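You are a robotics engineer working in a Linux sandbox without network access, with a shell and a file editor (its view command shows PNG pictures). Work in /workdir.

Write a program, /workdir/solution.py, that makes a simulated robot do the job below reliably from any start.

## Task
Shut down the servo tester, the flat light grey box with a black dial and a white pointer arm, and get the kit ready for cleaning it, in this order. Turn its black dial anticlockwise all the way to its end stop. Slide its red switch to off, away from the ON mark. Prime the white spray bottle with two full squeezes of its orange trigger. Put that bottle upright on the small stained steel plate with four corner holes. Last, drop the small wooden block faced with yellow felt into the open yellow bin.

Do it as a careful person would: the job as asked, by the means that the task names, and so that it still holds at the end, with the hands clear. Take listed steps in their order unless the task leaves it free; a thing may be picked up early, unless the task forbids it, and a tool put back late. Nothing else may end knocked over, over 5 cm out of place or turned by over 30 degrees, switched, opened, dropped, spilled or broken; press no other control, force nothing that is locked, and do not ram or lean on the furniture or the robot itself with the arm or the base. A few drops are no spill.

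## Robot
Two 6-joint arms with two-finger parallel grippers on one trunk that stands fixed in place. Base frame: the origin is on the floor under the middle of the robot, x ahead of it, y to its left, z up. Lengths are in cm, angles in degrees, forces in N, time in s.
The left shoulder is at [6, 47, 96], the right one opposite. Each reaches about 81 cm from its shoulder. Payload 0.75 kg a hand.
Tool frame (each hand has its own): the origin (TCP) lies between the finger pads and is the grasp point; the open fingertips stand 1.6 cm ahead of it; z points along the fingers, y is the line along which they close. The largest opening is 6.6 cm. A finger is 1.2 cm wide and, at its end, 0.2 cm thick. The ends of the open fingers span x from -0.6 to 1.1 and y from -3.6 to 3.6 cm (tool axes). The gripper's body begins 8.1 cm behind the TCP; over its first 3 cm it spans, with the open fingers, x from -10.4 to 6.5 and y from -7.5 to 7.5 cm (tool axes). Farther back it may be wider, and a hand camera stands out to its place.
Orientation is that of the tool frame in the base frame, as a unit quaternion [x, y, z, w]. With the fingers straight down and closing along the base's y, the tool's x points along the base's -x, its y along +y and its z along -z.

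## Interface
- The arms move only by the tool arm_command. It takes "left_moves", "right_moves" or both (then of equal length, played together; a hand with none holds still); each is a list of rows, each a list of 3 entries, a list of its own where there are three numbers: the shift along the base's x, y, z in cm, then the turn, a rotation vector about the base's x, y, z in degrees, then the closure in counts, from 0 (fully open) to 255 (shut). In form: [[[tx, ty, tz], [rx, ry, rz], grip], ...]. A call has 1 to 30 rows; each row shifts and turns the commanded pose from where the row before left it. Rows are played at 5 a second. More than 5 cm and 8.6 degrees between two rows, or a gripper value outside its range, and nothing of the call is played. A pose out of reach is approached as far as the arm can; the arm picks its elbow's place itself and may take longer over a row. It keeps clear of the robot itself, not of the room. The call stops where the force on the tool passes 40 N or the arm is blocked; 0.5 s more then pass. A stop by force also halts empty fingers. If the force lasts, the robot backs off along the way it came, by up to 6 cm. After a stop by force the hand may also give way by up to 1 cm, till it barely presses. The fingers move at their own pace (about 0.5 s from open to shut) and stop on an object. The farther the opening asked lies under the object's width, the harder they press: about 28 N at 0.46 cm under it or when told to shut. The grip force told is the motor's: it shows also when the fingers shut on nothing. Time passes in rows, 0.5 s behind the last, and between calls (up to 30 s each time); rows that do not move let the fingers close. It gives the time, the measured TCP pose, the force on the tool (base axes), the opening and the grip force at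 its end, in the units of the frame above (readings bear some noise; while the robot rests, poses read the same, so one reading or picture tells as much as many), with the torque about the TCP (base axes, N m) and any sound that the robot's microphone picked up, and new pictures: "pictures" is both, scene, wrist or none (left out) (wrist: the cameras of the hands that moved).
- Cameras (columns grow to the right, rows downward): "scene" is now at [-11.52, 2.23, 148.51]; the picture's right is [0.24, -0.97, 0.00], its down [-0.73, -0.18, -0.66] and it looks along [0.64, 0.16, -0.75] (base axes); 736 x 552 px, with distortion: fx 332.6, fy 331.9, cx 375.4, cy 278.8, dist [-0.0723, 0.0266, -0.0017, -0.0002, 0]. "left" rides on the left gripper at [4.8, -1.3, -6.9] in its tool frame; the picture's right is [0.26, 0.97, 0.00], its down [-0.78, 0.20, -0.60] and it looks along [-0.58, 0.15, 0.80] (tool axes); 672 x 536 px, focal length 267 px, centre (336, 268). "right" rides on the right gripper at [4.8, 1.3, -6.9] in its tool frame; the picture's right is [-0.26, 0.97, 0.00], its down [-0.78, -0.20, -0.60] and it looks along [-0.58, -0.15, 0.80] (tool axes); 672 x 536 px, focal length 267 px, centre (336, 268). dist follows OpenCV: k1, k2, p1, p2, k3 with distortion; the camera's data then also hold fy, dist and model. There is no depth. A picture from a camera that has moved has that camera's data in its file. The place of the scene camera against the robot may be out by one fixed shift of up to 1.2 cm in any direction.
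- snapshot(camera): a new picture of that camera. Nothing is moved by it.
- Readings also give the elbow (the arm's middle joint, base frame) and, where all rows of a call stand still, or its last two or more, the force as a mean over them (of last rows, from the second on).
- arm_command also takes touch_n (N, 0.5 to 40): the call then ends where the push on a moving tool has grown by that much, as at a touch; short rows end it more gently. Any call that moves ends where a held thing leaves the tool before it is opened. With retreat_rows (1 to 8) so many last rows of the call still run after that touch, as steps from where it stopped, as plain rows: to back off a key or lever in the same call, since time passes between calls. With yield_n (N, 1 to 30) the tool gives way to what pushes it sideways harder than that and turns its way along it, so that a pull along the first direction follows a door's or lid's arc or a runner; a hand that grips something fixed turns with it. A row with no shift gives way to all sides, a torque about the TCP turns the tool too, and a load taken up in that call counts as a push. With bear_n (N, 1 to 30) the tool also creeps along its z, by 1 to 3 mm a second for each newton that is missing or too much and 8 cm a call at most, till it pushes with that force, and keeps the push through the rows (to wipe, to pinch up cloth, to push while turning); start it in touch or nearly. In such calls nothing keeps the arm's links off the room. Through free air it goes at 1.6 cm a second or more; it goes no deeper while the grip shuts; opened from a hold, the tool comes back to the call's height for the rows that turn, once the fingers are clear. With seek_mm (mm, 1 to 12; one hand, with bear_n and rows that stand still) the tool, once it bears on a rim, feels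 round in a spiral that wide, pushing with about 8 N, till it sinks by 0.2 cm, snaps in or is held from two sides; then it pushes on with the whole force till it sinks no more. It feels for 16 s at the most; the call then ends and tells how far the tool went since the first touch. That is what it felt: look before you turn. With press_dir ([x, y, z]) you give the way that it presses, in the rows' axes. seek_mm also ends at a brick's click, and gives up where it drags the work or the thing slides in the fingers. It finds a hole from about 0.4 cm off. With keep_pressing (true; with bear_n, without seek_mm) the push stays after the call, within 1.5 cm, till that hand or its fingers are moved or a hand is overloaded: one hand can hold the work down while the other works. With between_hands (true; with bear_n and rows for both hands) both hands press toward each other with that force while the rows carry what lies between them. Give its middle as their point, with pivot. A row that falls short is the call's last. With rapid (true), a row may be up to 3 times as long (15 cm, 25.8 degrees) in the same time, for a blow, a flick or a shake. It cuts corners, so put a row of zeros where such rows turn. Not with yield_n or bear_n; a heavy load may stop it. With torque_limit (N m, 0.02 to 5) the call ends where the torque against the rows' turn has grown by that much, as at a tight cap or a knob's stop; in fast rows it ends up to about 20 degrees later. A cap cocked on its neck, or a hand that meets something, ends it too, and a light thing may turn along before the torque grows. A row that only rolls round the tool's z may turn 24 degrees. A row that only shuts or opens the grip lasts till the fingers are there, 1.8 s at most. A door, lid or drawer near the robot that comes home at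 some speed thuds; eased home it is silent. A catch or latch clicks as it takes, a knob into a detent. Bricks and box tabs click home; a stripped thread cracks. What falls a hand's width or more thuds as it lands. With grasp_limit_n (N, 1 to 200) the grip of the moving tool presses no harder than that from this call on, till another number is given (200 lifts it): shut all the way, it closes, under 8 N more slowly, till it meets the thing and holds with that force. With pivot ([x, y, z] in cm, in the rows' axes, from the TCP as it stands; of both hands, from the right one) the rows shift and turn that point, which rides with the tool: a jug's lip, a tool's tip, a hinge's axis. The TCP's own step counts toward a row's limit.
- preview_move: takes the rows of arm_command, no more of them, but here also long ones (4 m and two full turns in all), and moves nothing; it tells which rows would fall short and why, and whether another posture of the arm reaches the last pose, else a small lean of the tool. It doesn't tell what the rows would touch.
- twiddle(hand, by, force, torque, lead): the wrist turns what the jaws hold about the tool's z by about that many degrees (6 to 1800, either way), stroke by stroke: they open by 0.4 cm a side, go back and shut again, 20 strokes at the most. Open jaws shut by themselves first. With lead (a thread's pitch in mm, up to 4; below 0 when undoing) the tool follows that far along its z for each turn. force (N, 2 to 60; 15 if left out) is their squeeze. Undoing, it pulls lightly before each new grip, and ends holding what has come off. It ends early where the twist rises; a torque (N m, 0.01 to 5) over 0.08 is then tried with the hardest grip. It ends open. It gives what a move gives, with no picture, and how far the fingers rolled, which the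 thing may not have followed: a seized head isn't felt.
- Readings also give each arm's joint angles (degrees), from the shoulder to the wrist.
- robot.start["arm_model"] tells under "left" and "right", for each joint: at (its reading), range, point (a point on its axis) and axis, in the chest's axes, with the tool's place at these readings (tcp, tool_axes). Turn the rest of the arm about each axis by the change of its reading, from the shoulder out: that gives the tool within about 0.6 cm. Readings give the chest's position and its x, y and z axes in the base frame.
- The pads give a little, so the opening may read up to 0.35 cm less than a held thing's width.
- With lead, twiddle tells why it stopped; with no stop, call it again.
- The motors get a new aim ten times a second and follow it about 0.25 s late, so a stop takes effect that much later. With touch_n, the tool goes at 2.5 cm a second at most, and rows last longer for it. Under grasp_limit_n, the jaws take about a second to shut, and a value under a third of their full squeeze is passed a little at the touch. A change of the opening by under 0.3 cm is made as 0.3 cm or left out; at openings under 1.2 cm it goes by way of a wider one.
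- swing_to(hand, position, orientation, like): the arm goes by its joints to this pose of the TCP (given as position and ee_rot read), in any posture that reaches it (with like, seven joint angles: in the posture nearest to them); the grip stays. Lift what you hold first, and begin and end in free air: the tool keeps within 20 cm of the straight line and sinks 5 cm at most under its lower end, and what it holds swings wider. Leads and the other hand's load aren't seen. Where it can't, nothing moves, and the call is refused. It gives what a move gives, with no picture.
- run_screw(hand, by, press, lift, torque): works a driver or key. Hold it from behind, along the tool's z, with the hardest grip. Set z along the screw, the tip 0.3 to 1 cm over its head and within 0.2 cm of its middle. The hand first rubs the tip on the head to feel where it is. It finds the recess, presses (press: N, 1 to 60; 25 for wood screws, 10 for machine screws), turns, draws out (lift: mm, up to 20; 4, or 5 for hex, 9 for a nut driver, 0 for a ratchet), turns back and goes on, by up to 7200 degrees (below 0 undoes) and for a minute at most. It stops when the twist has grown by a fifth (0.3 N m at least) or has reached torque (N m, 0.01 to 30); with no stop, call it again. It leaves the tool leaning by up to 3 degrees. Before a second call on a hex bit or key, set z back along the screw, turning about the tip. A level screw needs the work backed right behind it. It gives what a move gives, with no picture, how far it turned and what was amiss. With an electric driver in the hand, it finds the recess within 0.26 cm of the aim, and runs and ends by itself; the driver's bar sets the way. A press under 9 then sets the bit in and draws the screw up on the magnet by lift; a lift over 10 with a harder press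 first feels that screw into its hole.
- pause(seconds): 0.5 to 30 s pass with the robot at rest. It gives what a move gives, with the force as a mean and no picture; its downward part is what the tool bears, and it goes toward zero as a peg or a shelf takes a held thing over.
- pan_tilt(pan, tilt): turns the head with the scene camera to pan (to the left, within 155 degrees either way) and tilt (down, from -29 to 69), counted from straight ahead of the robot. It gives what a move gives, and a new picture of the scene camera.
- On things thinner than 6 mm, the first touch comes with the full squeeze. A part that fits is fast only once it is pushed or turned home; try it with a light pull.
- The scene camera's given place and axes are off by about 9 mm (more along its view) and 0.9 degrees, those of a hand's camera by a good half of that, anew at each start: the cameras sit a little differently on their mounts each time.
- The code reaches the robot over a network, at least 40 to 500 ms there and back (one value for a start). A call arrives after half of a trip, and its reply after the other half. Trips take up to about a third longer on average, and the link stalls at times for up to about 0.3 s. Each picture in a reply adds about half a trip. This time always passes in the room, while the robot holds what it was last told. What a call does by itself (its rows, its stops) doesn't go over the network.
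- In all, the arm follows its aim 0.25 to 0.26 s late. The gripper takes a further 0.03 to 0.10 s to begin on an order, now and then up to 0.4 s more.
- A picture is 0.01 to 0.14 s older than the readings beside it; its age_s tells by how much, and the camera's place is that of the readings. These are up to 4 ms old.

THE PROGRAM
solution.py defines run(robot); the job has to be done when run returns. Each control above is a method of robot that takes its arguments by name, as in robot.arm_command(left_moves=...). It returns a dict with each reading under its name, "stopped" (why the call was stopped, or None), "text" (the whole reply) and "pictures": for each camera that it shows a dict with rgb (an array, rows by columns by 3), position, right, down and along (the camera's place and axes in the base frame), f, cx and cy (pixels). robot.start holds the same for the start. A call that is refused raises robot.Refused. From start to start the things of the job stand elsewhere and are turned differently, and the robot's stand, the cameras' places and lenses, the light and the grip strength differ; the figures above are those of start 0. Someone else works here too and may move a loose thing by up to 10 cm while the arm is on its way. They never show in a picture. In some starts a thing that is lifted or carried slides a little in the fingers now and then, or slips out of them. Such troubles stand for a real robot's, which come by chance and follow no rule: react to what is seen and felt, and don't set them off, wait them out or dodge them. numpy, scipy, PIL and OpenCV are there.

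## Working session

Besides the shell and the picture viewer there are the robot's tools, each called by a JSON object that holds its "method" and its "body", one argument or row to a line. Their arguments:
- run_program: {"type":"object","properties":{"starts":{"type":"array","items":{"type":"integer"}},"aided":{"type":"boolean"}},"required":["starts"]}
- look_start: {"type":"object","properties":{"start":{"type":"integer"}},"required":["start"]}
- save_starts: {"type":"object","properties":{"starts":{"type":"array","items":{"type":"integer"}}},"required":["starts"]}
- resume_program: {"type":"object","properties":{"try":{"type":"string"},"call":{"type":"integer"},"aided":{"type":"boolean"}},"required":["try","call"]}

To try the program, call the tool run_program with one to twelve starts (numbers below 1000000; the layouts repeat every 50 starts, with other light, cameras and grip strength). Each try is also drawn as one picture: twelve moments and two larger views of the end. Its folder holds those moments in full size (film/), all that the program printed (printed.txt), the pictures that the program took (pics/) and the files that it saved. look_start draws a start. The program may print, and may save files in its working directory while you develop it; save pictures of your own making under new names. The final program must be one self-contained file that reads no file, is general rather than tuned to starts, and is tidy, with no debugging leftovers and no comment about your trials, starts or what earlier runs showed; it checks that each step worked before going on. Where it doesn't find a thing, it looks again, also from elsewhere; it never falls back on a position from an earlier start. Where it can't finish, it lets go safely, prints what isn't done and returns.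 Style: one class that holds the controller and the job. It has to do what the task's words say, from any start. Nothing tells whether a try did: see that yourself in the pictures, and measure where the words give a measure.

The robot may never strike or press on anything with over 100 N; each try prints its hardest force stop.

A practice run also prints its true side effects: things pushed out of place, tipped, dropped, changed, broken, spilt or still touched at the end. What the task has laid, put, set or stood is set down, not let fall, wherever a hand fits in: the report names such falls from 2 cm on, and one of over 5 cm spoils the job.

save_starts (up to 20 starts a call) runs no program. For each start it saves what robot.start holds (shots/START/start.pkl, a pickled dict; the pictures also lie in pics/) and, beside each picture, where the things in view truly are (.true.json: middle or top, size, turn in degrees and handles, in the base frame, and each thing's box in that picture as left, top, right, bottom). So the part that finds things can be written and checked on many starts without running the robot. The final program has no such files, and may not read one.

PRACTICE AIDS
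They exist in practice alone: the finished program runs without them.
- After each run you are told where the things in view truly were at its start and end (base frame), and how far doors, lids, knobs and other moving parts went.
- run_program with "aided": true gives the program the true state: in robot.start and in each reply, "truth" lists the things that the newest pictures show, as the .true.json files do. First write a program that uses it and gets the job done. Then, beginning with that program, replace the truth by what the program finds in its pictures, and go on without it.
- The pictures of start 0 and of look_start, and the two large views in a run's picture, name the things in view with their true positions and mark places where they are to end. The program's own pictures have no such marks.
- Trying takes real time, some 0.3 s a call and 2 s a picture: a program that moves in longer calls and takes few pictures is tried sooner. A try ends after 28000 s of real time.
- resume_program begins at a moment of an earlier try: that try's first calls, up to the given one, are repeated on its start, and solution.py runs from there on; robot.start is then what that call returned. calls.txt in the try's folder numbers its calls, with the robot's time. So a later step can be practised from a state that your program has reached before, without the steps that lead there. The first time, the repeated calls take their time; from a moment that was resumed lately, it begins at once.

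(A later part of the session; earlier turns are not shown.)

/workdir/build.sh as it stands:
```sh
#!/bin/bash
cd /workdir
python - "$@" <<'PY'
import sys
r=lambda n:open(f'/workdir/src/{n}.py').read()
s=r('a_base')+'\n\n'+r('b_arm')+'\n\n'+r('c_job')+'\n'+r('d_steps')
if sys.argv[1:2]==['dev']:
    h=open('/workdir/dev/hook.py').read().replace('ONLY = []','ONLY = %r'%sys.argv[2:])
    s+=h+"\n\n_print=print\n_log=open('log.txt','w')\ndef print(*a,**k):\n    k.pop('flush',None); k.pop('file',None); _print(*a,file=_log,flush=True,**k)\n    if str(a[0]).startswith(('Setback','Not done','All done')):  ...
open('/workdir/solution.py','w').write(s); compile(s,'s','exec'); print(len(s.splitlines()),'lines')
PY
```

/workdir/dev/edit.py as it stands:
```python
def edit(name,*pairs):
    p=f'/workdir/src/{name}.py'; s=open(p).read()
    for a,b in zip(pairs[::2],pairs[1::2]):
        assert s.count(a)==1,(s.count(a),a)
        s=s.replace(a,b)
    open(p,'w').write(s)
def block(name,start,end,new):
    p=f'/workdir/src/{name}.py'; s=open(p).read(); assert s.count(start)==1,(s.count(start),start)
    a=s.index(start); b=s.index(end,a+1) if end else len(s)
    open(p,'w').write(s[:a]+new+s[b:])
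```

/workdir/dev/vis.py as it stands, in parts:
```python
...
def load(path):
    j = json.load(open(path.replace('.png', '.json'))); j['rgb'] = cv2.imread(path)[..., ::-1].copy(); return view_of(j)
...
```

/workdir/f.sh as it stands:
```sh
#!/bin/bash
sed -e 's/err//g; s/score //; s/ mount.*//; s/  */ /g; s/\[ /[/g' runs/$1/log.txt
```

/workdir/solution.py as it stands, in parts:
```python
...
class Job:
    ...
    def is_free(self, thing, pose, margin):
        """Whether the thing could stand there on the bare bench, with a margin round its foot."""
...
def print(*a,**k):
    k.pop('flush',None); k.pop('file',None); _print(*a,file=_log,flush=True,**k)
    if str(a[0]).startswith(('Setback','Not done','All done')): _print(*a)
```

{"method": "run_program", "body": {
  "starts": [174,205,216,223,209,213],
  "aided": true
}}

```text
start 174: the program ran to its end; ended at 365 s after 266 calls; force stops 0; side effects: none; picture: runs/043_start174/film.png
truly, at the start (base frame, cm): servo dial middle [62.4, -31.1, 94.3], turned to 80.0 degrees (shut 0.0, open 120.0); servo tester switch middle [60.6, -27.6, 93.8], slid to 1.0 (shut 0.0, open 1.0); flux remover bottle trigger middle [70.0, -14.7, 108.0], turned to -0.0 degrees (shut 0.0, open 20.0); flux remover bottle middle [69.4, -11.7, 101.2], turned 102.0 degrees; steel plate middle [65.4, 4.3, 90.2], turned -90.0 degrees; felt block middle [55.3, 0.3, 91.8], turned 89.0 degrees; parts bin middle [58.8, 30.2, 92.6], turned 146.0 degrees; vice screw bar middle [43.6, 72.0, 94.6], turned to 0.0 degrees (shut 0.0, open 200.0); vice jaw middle [51.1, 72.0, 97.0], slid to 0.0 (shut 0.0, open 8.0); sanding block middle [59.0, 51.0, 91.5], turned -85.0 degrees; sweep key middle [59.5, -34.2,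 93.4], slid to -0.0 (shut 0.0, open 0.2); servo tester middle [63.0, -35.0, 92.7], turned -90.0 degrees
truly, at the end (base frame, cm): servo dial middle [61.7, -32.0, 94.3], turned to 0.0 degrees (shut 0.0, open 120.0); servo tester switch middle [58.8, -28.6, 93.8], slid to -0.0 (shut 0.0, open 1.0); flux remover bottle trigger middle [66.3, 0.7, 108.5], turned to -0.0 degrees (shut 0.0, open 20.0); flux remover bottle middle [65.3, 3.6, 101.7], turned 110.0 degrees; steel plate middle [65.4, 4.3, 90.2], turned -90.0 degrees; felt block middle [59.8, 28.8, 92.2], turned 139.0 degrees; parts bin middle [58.8, 30.2, 92.6], turned 146.0 degrees; vice screw bar middle [43.6, 72.0, 94.6], turned to 0.0 degrees (shut 0.0, open 200.0); vice jaw middle [51.1, 72.0, 97.0], slid to 0.0 (shut 0.0, open 8.0); sanding block middle [59.0, 51.0, 91.5], turned -85.0 degrees; sweep key middle [58.9, -35.2, 93.4], slid to -0.0 (shut 0.0, open 0.2); servo horn middle [62.8, -39.6, 95.8], turned to -60.0 degrees (shut -70.0, open 70.0)
truly, parts that move: servo dial turns from 0 (shut) to 120 (open) degrees: 80 at the start, -0 to 80.4 on the way, 0 at the end; servo tester switch slides from 0 (shut) to 10 (open) mm: 10 at the start, -0 to 10 on the way, -0 at the end; flux remover bottle trigger turns from 0 (shut) to 20 (open) degrees: -0 at the start, -0 to 20 on the way, -0 at the end; vice screw bar turns from 0 (shut) to 200 (open) degrees: 0 at the start, 0 to 0 on the way, 0 at the end; vice jaw slides from 0 (shut) to 80 (open) mm: 0 at the start, 0 to 0 on the way, 0 at the end; sweep key slides from 0 (shut) to 2 (open) mm: -0 at the start, -0 to -0 on the way, -0 at the end; servo horn turns from -70 (shut) to 70 (open) degrees: 20 at the start, -60 to 20.3 on the way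, -60 at the end; test key slides from 0 (shut) to 2 (open) mm: -0 at the start, -0 to -0 on the way, -0 at the end
All done.

start 205: the program ran to its end; ended at 451 s after 328 calls; force stops 0; side effects: none; picture: runs/043_start205/film.png
truly, at the start (base frame, cm): servo dial middle [62.4, -26.1, 94.3], turned to 80.0 degrees (shut 0.0, open 120.0); servo tester switch middle [60.6, -22.6, 93.8], slid to 1.0 (shut 0.0, open 1.0); flux remover bottle trigger middle [62.6, -17.5, 108.0], turned to -0.0 degrees (shut 0.0, open 20.0); flux remover bottle middle [62.2, -14.4, 101.2], turned 97.0 degrees; steel plate middle [67.0, 12.0, 90.2], turned -90.0 degrees; felt block middle [56.6, 1.4, 91.8], turned 55.0 degrees; parts bin middle [64.1, 32.5, 92.6], turned -56.0 degrees; sanding block middle [59.0, 56.0, 91.5], turned -85.0 degrees; vice screw bar middle [43.6, 77.0, 94.6], turned to 0.0 degrees (shut 0.0, open 200.0); vice jaw middle [51.1, 77.0, 97.0], slid to 0.0 (shut 0.0, open 8.0); wire brush middle [56.5, -82.0, 92.0], turned -88.0 degrees
truly, at the end (base frame, cm): servo dial middle [61.4, -26.6, 94.3], turned to 0.0 degrees (shut 0.0, open 120.0); servo tester switch middle [58.4, -23.3, 93.8], slid to -0.0 (shut 0.0, open 1.0); flux remover bottle trigger middle [69.2, 9.0, 108.5], turned to -0.0 degrees (shut 0.0, open 20.0); flux remover bottle middle [67.0, 11.1, 101.7], turned 136.0 degrees; steel plate middle [67.0, 12.0, 90.2], turned -90.0 degrees; felt block middle [64.6, 31.7, 92.2], turned -50.0 degrees; parts bin middle [64.2, 32.5, 92.6], turned -55.0 degrees; vice screw bar middle [43.6, 77.0, 94.6], turned to 0.0 degrees (shut 0.0, open 200.0); vice jaw middle [51.1, 77.0, 97.0], slid to 0.0 (shut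 0.0, open 8.0); sanding block middle [59.0, 56.0, 91.5], turned -85.0 degrees
truly, parts that move: servo dial turns from 0 (shut) to 120 (open) degrees: 80 at the start, 0 to 80 on the way, 0 at the end; servo tester switch slides from 0 (shut) to 10 (open) mm: 10 at the start, -0 to 10 on the way, -0 at the end; flux remover bottle trigger turns from 0 (shut) to 20 (open) degrees: -0 at the start, -0 to 20 on the way, -0 at the end; vice screw bar turns from 0 (shut) to 200 (open) degrees: 0 at the start, 0 to 0 on the way, 0 at the end; vice jaw slides from 0 (shut) to 80 (open) mm: 0 at the start, 0 to 0 on the way, 0 at the end; servo horn turns from -70 (shut) to 70 (open) degrees: 20 at the start, -60 to 20 on the way, -60 at the end; sweep key slides from 0 (shut) to 2 (open) mm: -0 at the start, -0 to -0 on the way, -0 at the end; test key slides from 0 (shut) to 2 (open) mm: -0 at the start, -0 to -0 on the way, -0 at the end
All done.

start 216: the program ran to its end; ended at 352 s after 267 calls; force stops 0; side effects: none; picture: runs/043_start216/film.png
truly, at the start (base frame, cm): servo dial middle [57.4, -26.1, 94.3], turned to 80.0 degrees (shut 0.0, open 120.0); servo tester switch middle [55.6, -22.6, 93.8], slid to 1.0 (shut 0.0, open 1.0); flux remover bottle middle [56.8, -13.5, 101.2], turned 160.0 degrees; steel plate middle [63.2, 6.8, 90.2], turned 4.0 degrees; felt block middle [48.4, 0.9, 91.8], turned -135.0 degrees; parts bin middle [59.6, 39.7, 92.6], turned -133.0 degrees; sanding block middle [54.0, 56.0, 91.5], turned -85.0 degrees; vice screw bar middle [38.6, 77.0, 94.6], turned to 0.0 degrees (shut 0.0, open 200.0); vice jaw middle [46.1, 77.0, 97.0], slid to 0.0 (shut 0.0, open 8.0); wire brush middle [51.5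, -82.0, 92.0], turned -88.0 degrees
truly, at the end (base frame, cm): servo dial middle [56.7, -27.0, 94.3], turned to 0.0 degrees (shut 0.0, open 120.0); servo tester switch middle [53.8, -23.6, 93.8], slid to 0.0 (shut 0.0, open 1.0); flux remover bottle trigger middle [68.2, 5.3, 108.5], turned to -0.0 degrees (shut 0.0, open 20.0); flux remover bottle middle [65.3, 6.3, 101.7], turned 162.0 degrees; steel plate middle [63.2, 6.8, 90.2], turned 4.0 degrees; felt block middle [59.7, 39.7, 92.2], turned 42.0 degrees; parts bin middle [59.8, 39.6, 92.6], turned -134.0 degrees; vice screw bar middle [38.6, 77.0, 94.6], turned to 0.0 degrees (shut 0.0, open 200.0); vice jaw middle [46.1, 77.0, 97.0], slid to 0.0 (shut 0.0, open 8.0); sanding block middle [54.0, 56.0, 91.5], turned -85.0 degrees; servo horn middle [57.9, -34.6, 95.8], turned to -60.0 degrees (shut -70.0, open 70.0); sweep key middle [54.0, -30.2, 93.4], slid to -0.0 (shut 0.0, open 0.2); servo tester middle [57.5, -30.9, 92.7], turned -87.0 degrees
truly, parts that move: servo dial turns from 0 (shut) to 120 (open) degrees: 80 at the start, 0 to 80 on the way, 0 at the end; servo tester switch slides from 0 (shut) to 10 (open) mm: 10 at the start, -0 to 10 on the way, 0 at the end; vice screw bar turns from 0 (shut) to 200 (open) degrees: 0 at the start, 0 to 0 on the way, 0 at the end; vice jaw slides from 0 (shut) to 80 (open) mm: 0 at the start, 0 to 0 on the way, 0 at the end; servo horn turns from -70 (shut) to 70 (open) degrees: 20 at the start, -60 to 20 on the way, -60 at the end; sweep key slides from 0 (shut) to 2 (open) mm: -0 at the start, -0 to -0 on the way, -0 at the end; test key slides from 0 (shut) to 2 (open) mm: -0 at the start, -0 to -0 on the way, -0 at the end; flux remover bottle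 trigger turns from 0 (shut) to 20 (open) degrees: -0 at the start, -0 to 20 on the way, -0 at the end
All done.

start 223: the program ran to its end; ended at 379 s after 313 calls; force stops 0; side effects: none; picture: runs/043_start223/film.png
truly, at the start (base frame, cm): servo dial middle [62.4, -31.1, 94.3], turned to 80.0 degrees (shut 0.0, open 120.0); servo tester switch middle [60.6, -27.6, 93.8], slid to 1.0 (shut 0.0, open 1.0); flux remover bottle trigger middle [61.8, -10.0, 108.0], turned to -0.0 degrees (shut 0.0, open 20.0); flux remover bottle middle [64.5, -11.5, 101.2], turned -30.0 degrees; steel plate middle [67.0, 7.0, 90.2], turned -90.0 degrees; felt block middle [52.8, 13.4, 91.8], turned -178.0 degrees; parts bin middle [61.4, 34.1, 92.6], turned 62.0 degrees; vice screw bar middle [43.6, 72.0, 94.6], turned to 0.0 degrees (shut 0.0, open 200.0); vice jaw middle [51.1, 72.0, 97.0], slid to 0.0 (shut 0.0, open 8.0); sanding block middle [59.0, 51.0, 91.5], turned -85.0 degrees; sweep key middle [59.5, -34.2, 93.4], slid to -0.0 (shut 0.0, open 0.2)
truly, at the end (base frame, cm): servo dial middle [61.9, -31.1, 94.3], turned to 0.0 degrees (shut 0.0, open 120.0); servo tester switch middle [58.9, -27.7, 93.8], slid to 0.0 (shut 0.0, open 1.0); flux remover bottle trigger middle [66.2, 9.4, 108.5], turned to -0.0 degrees (shut 0.0, open 20.0); flux remover bottle middle [66.1, 6.4, 101.7], turned -93.0 degrees; steel plate middle [67.0, 7.0, 90.2], turned -90.0 degrees; felt block middle [62.2, 34.3, 92.2], turned -107.0 degrees; parts bin middle [61.7, 33.9, 92.6], turned 62.0 degrees; vice screw bar middle [43.6, 72.0, 94.6], turned to 0.0 degrees (shut 0.0, open 200.0); vice jaw middle [51.1, 72.0, 97.0], slid to 0.0 (shut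 0.0, open 8.0); sanding block middle [59.0, 51.0, 91.5], turned -85.0 degrees; sweep key middle [59.2, -34.3, 93.4], slid to -0.0 (shut 0.0, open 0.2); servo horn middle [63.2, -38.6, 95.8], turned to -60.0 degrees (shut -70.0, open 70.0)
truly, parts that move: servo dial turns from 0 (shut) to 120 (open) degrees: 80 at the start, 0 to 80 on the way, 0 at the end; servo tester switch slides from 0 (shut) to 10 (open) mm: 10 at the start, -0 to 10 on the way, 0 at the end; flux remover bottle trigger turns from 0 (shut) to 20 (open) degrees: -0 at the start, -0 to 20 on the way, -0 at the end; vice screw bar turns from 0 (shut) to 200 (open) degrees: 0 at the start, 0 to 0 on the way, 0 at the end; vice jaw slides from 0 (shut) to 80 (open) mm: 0 at the start, 0 to 0 on the way, 0 at the end; sweep key slides from 0 (shut) to 2 (open) mm: -0 at the start, -0 to -0 on the way, -0 at the end; servo horn turns from -70 (shut) to 70 (open) degrees: 20 at the start, -60 to 20 on the way, -60 at the end; test key slides from 0 (shut) to 2 (open) mm: -0 at the start, -0 to -0 on the way, -0 at the end
Setback (turn the dial to its stop): the tester is 4 cm from where it seemed to be
All done.

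start 209: the program ran to its end; ended at 247 s after 186 calls; force stops 0; side effects: none; picture: runs/043_start209/film.png
truly, at the start (base frame, cm): servo dial middle [57.4, -26.1, 94.3], turned to 80.0 degrees (shut 0.0, open 120.0); servo tester switch middle [55.6, -22.6, 93.8], slid to 1.0 (shut 0.0, open 1.0); flux remover bottle trigger middle [59.3, -6.8, 108.0], turned to -0.0 degrees (shut 0.0, open 20.0); flux remover bottle middle [56.2, -6.4, 101.2], turned 173.0 degrees; steel plate middle [59.5, 14.4, 90.2], turned -90.0 degrees; felt block middle [50.7, 20.6, 91.8], turned 96.0 degrees; parts bin middle [55.5, 35.4, 92.6], turned 24.0 degrees; sweep key middle [54.5, -29.2, 93.4], slid to -0.0 (shut 0.0, open 0.2); servo tester middle [58.0, -30.0, 92.7], turned -90.0 degrees; servo horn middle [58.6, -34.8, 95.8], turned to 20.0 degrees (shut -70.0, open 70.0)
truly, at the end (base frame, cm): servo dial middle [56.8, -25.9, 94.3], turned to 0.0 degrees (shut 0.0, open 120.0); servo tester switch middle [53.8, -22.6, 93.8], slid to -0.0 (shut 0.0, open 1.0); flux remover bottle trigger middle [59.9, 18.3, 108.5], turned to -0.0 degrees (shut 0.0, open 20.0); flux remover bottle middle [59.0, 15.4, 101.7], turned -107.0 degrees; steel plate middle [59.5, 14.4, 90.2], turned -90.0 degrees; felt block middle [55.9, 35.5, 92.2], turned -154.0 degrees; parts bin middle [55.5, 35.4, 92.6], turned 24.0 degrees; vice screw bar middle [38.6, 77.0, 94.6], turned to 0.0 degrees (shut 0.0, open 200.0); vice jaw middle [46.1, 77.0, 97.0], slid to 0.0 (shut 0.0, open 8.0); sanding block middle [54.2, 57.2, 91.5], turned -87.0 degrees; servo horn middle [58.1, -33.5, 95.8], turned to -60.0 degrees (shut -70.0, open 70.0); sweep key middle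 [54.1, -29.2, 93.4], slid to -0.0 (shut 0.0, open 0.2)
truly, parts that move: servo dial turns from 0 (shut) to 120 (open) degrees: 80 at the start, -0 to 80 on the way, 0 at the end; servo tester switch slides from 0 (shut) to 10 (open) mm: 10 at the start, -0 to 10 on the way, -0 at the end; flux remover bottle trigger turns from 0 (shut) to 20 (open) degrees: -0 at the start, -0 to 20 on the way, -0 at the end; sweep key slides from 0 (shut) to 2 (open) mm: -0 at the start, -0 to -0 on the way, -0 at the end; servo horn turns from -70 (shut) to 70 (open) degrees: 20 at the start, -60 to 20 on the way, -60 at the end; vice screw bar turns from 0 (shut) to 200 (open) degrees: 0 at the start, 0 to 0 on the way, 0 at the end; vice jaw slides from 0 (shut) to 80 (open) mm: 0 at the start, 0 to 0 on the way, 0 at the end; test key slides from 0 (shut) to 2 (open) mm: -0 at the start, -0 to -0 on the way, -0 at the end
All done.

start 213: the program ran to its end; ended at 265 s after 190 calls; force stops 0; side effects: none; picture: runs/043_start213/film.png
truly, at the start (base frame, cm): servo dial middle [57.4, -21.1, 94.3], turned to 80.0 degrees (shut 0.0, open 120.0); servo tester switch middle [55.6, -17.6, 93.8], slid to 1.0 (shut 0.0, open 1.0); flux remover bottle trigger middle [54.7, -1.1, 108.0], turned to -0.0 degrees (shut 0.0, open 20.0); flux remover bottle middle [53.4, -3.8, 101.2], turned -116.0 degrees; steel plate middle [62.0, 17.0, 90.2], turned -90.0 degrees; felt block middle [51.7, 9.9, 91.8], turned -178.0 degrees; parts bin middle [61.4, 39.7, 92.6], turned 35.0 degrees; sweep key middle [54.5, -24.2, 93.4], slid to -0.0 (shut 0.0, open 0.2); servo horn middle [58.6, -29.8, 95.8], turned to 20.1 degrees (shut -70.0, open 70.0);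 servo tester middle [58.0, -25.0, 92.7], turned -90.0 degrees
truly, at the end (base frame, cm): servo dial middle [56.8, -20.9, 94.3], turned to 0.0 degrees (shut 0.0, open 120.0); servo tester switch middle [53.9, -17.5, 93.8], slid to -0.0 (shut 0.0, open 1.0); flux remover bottle trigger middle [58.8, 20.6, 108.5], turned to -0.0 degrees (shut 0.0, open 20.0); flux remover bottle middle [60.5, 18.1, 101.7], turned -56.0 degrees; steel plate middle [62.0, 17.0, 90.2], turned -90.0 degrees; felt block middle [60.6, 39.3, 92.2], turned -151.0 degrees; parts bin middle [61.4, 39.7, 92.6], turned 35.0 degrees; sanding block middle [54.0, 61.0, 91.5], turned -85.0 degrees; vice screw bar middle [38.6, 82.0, 94.6], turned to 0.0 degrees (shut 0.0, open 200.0); vice jaw middle [46.1, 82.0, 97.0], slid to 0.0 (shut 0.0, open 8.0); servo horn middle [57.8, -28.5, 95.8], turned to -60.0 degrees (shut -70.0, open 70.0)
truly, parts that move: servo dial turns from 0 (shut) to 120 (open) degrees: 80 at the start, 0 to 80 on the way, 0 at the end; servo tester switch slides from 0 (shut) to 10 (open) mm: 10 at the start, -0 to 10 on the way, -0 at the end; flux remover bottle trigger turns from 0 (shut) to 20 (open) degrees: -0 at the start, -0 to 20 on the way, -0 at the end; sweep key slides from 0 (shut) to 2 (open) mm: -0 at the start, -0 to -0 on the way, -0 at the end; servo horn turns from -70 (shut) to 70 (open) degrees: 20.1 at the start, -60 to 20.1 on the way, -60 at the end; vice screw bar turns from 0 (shut) to 200 (open) degrees: 0 at the start, 0 to 0 on the way, 0 at the end; vice jaw slides from 0 (shut) to 80 (open) mm: 0 at the start, 0 to 0 on the way, 0 at the end; test key slides from 0 (shut) to 2 (open) mm: -0 at the start, -0 to -0 on the way, -0 at the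 end
All done.
```

```bash
cd /workdir && ./f.sh 043_start209 | cut -c1-170 | awk '/== drop the block/{p=1} p' | grep -v survey | head -24; grep -h "sanding block" runs/043_start209/printed.txt | head -2 | cut -c1-100; ls runs/043_start209/film; python - <<'E'
import glob,json
for f in sorted(glob.glob('/workdir/runs/043_start209/pics/*.true.json')):
    for t in json.load(open(f))['things']:
        if t['name']=='sanding block': print(f[-24:-10],t['centre'],t.get('size'),end=' | ')
E
```

```text
148.8 [125] == drop the block into the bin
148.8 [127] plan block left flip 1 cost 3.98 heading -71 lean 30 [16. 11. 86. 26. 68. -61.] goal [52. 46.]
184.6 [131] look block 0.63 seen 1.00 (-0.2 -0.4 -0.0 y2 t0) d [-0.05 0.38 -0.01 1.01] skew [-0.1 -0.2 -0.1 0.6 -0. -0.6]
187.0 [134] look block 0.58 seen 1.00 (-0.2 -0.3 -0.0 y2 t0) d [0.06 0.04 -0. 0.37] skew [-0. -0.2 -0.1 0.8 0.1 -0.7]
188.6 [136] look block 0.49 seen 1.00 (-0.1 -0.2 -0.0 y3 t0) d [0.1 -0.14 -0. 0.08] skew [0. -0.2 -0.1 0.5 0.3 -0.5]
194.3 [142] closed in, miss [-0.05 -0.03 0.04] [0.1 0.1 -0. ] 
197.0 [144] pinch gap 4.45
 [145] MOVED block [50.9 20.4 91.9] > [50.7 20.4 94.1] yaw 106.0 > 107.0 1
198.4 [145] carried, miss [-0.19 -0.02 -0.32] [0.44 0.44 0.07] q [20.4 87.6] F [1.4, -0.1, -8.9]
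198.4 [145] lifted 2.2 gap 4.45
 [146] MOVED block [50.7 20.4 94.1] > [52.3 46.4 97.6] yaw 107.0 > 172.0 1
 [147] MOVED block [52.3 46.4 97.6] > [52.1 46.4 94.8] yaw 172.0 > 172.0 1
206.7 [147] carried, miss [-0.12 0.03 0.23] [0.05 -0.3 0.07] q [5.1 108.9] F [2.0, -1.6, 6.0]
206.7 [148] load 0.30 seen 0.82 [-0.3 -0.2 -0.8 -0.2 2.1 -1.7] 
 [149] MOVED block [52.1 46.4 94.7] > [52.6 46.6 93.1] yaw 172.0 > 171.0 3
208.2 [149] carried, miss [0.07 -0.03 0.06] [-0.22 0.01 0.01] q [6.5 111.2] F [2.0, -0.8, 5.7]
209.0 [150] carried, miss [0.1 -0.08 -0.02] [0.25 -0.15 0.02] q [7.1 111.9] F [0.7, 0.3, 7.4]
210.4 [151] slow move miss [-0.34 -0.02 -1.13] gap 4.43
211.5 [152] ROOM True 40s
211.5 [152] -> False
216.3 [155] == drop the block into the bin
216.3 [157] plan block left flip 1 cost 0.59 heading -9 lean 15 [-1. 5. 87. 3. 73. -11.] goal [55. 36.]
220.0 [160] look block 0.62 seen 1.00 (0.9 -0.2 0.0 y2 t0) d [-1.23 -0.32 0. 3.04] skew [-0.4 -0.1 0. 0. -1.9 0.8]
222.5 [163] look block 0.64 seen 1.00 (1.0 -0.2 0.0 y2 t0) d [-0.06 -0.06 0. 0.23] skew [-0.6 -0.1 0.1 -0.1 -2.4 0.7]
00_0s.png
01_14s.png
02_30s.png
03_50s.png
04_70s.png
05_92s.png
06_102s.png
07_127s.png
08_150s.png
09_192s.png
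10_217s.png
11_247s.png
```

```bash
cd /workdir && python - <<'E'
import sys; sys.path.insert(0,'/workdir/dev')
from edit import edit, block
edit('d_steps','''            goal = [(norm(goal - thing.pose) / 30, goal)]
''','''            cramped = not self.is_free(thing, goal, 3.5)
            goal = [(norm(goal - thing.pose) / 30 + 0.8 * cramped, goal)]
''')
E
rm -rf src_v5; cp -r src src_v5; ./build.sh; awk 'length>120{print FNR": "length}' solution.py; grep -c "open(\|truth\|print(" solution.py; grep -n "open(\|truth\|print(" solution.py
```

```text
1500 lines
3
668:                print('Not done:', '; '.join(name for name, _ in steps[number:]))
670:        print('All done.')
683:                print(f'Setback ({name}): {setback}')
```

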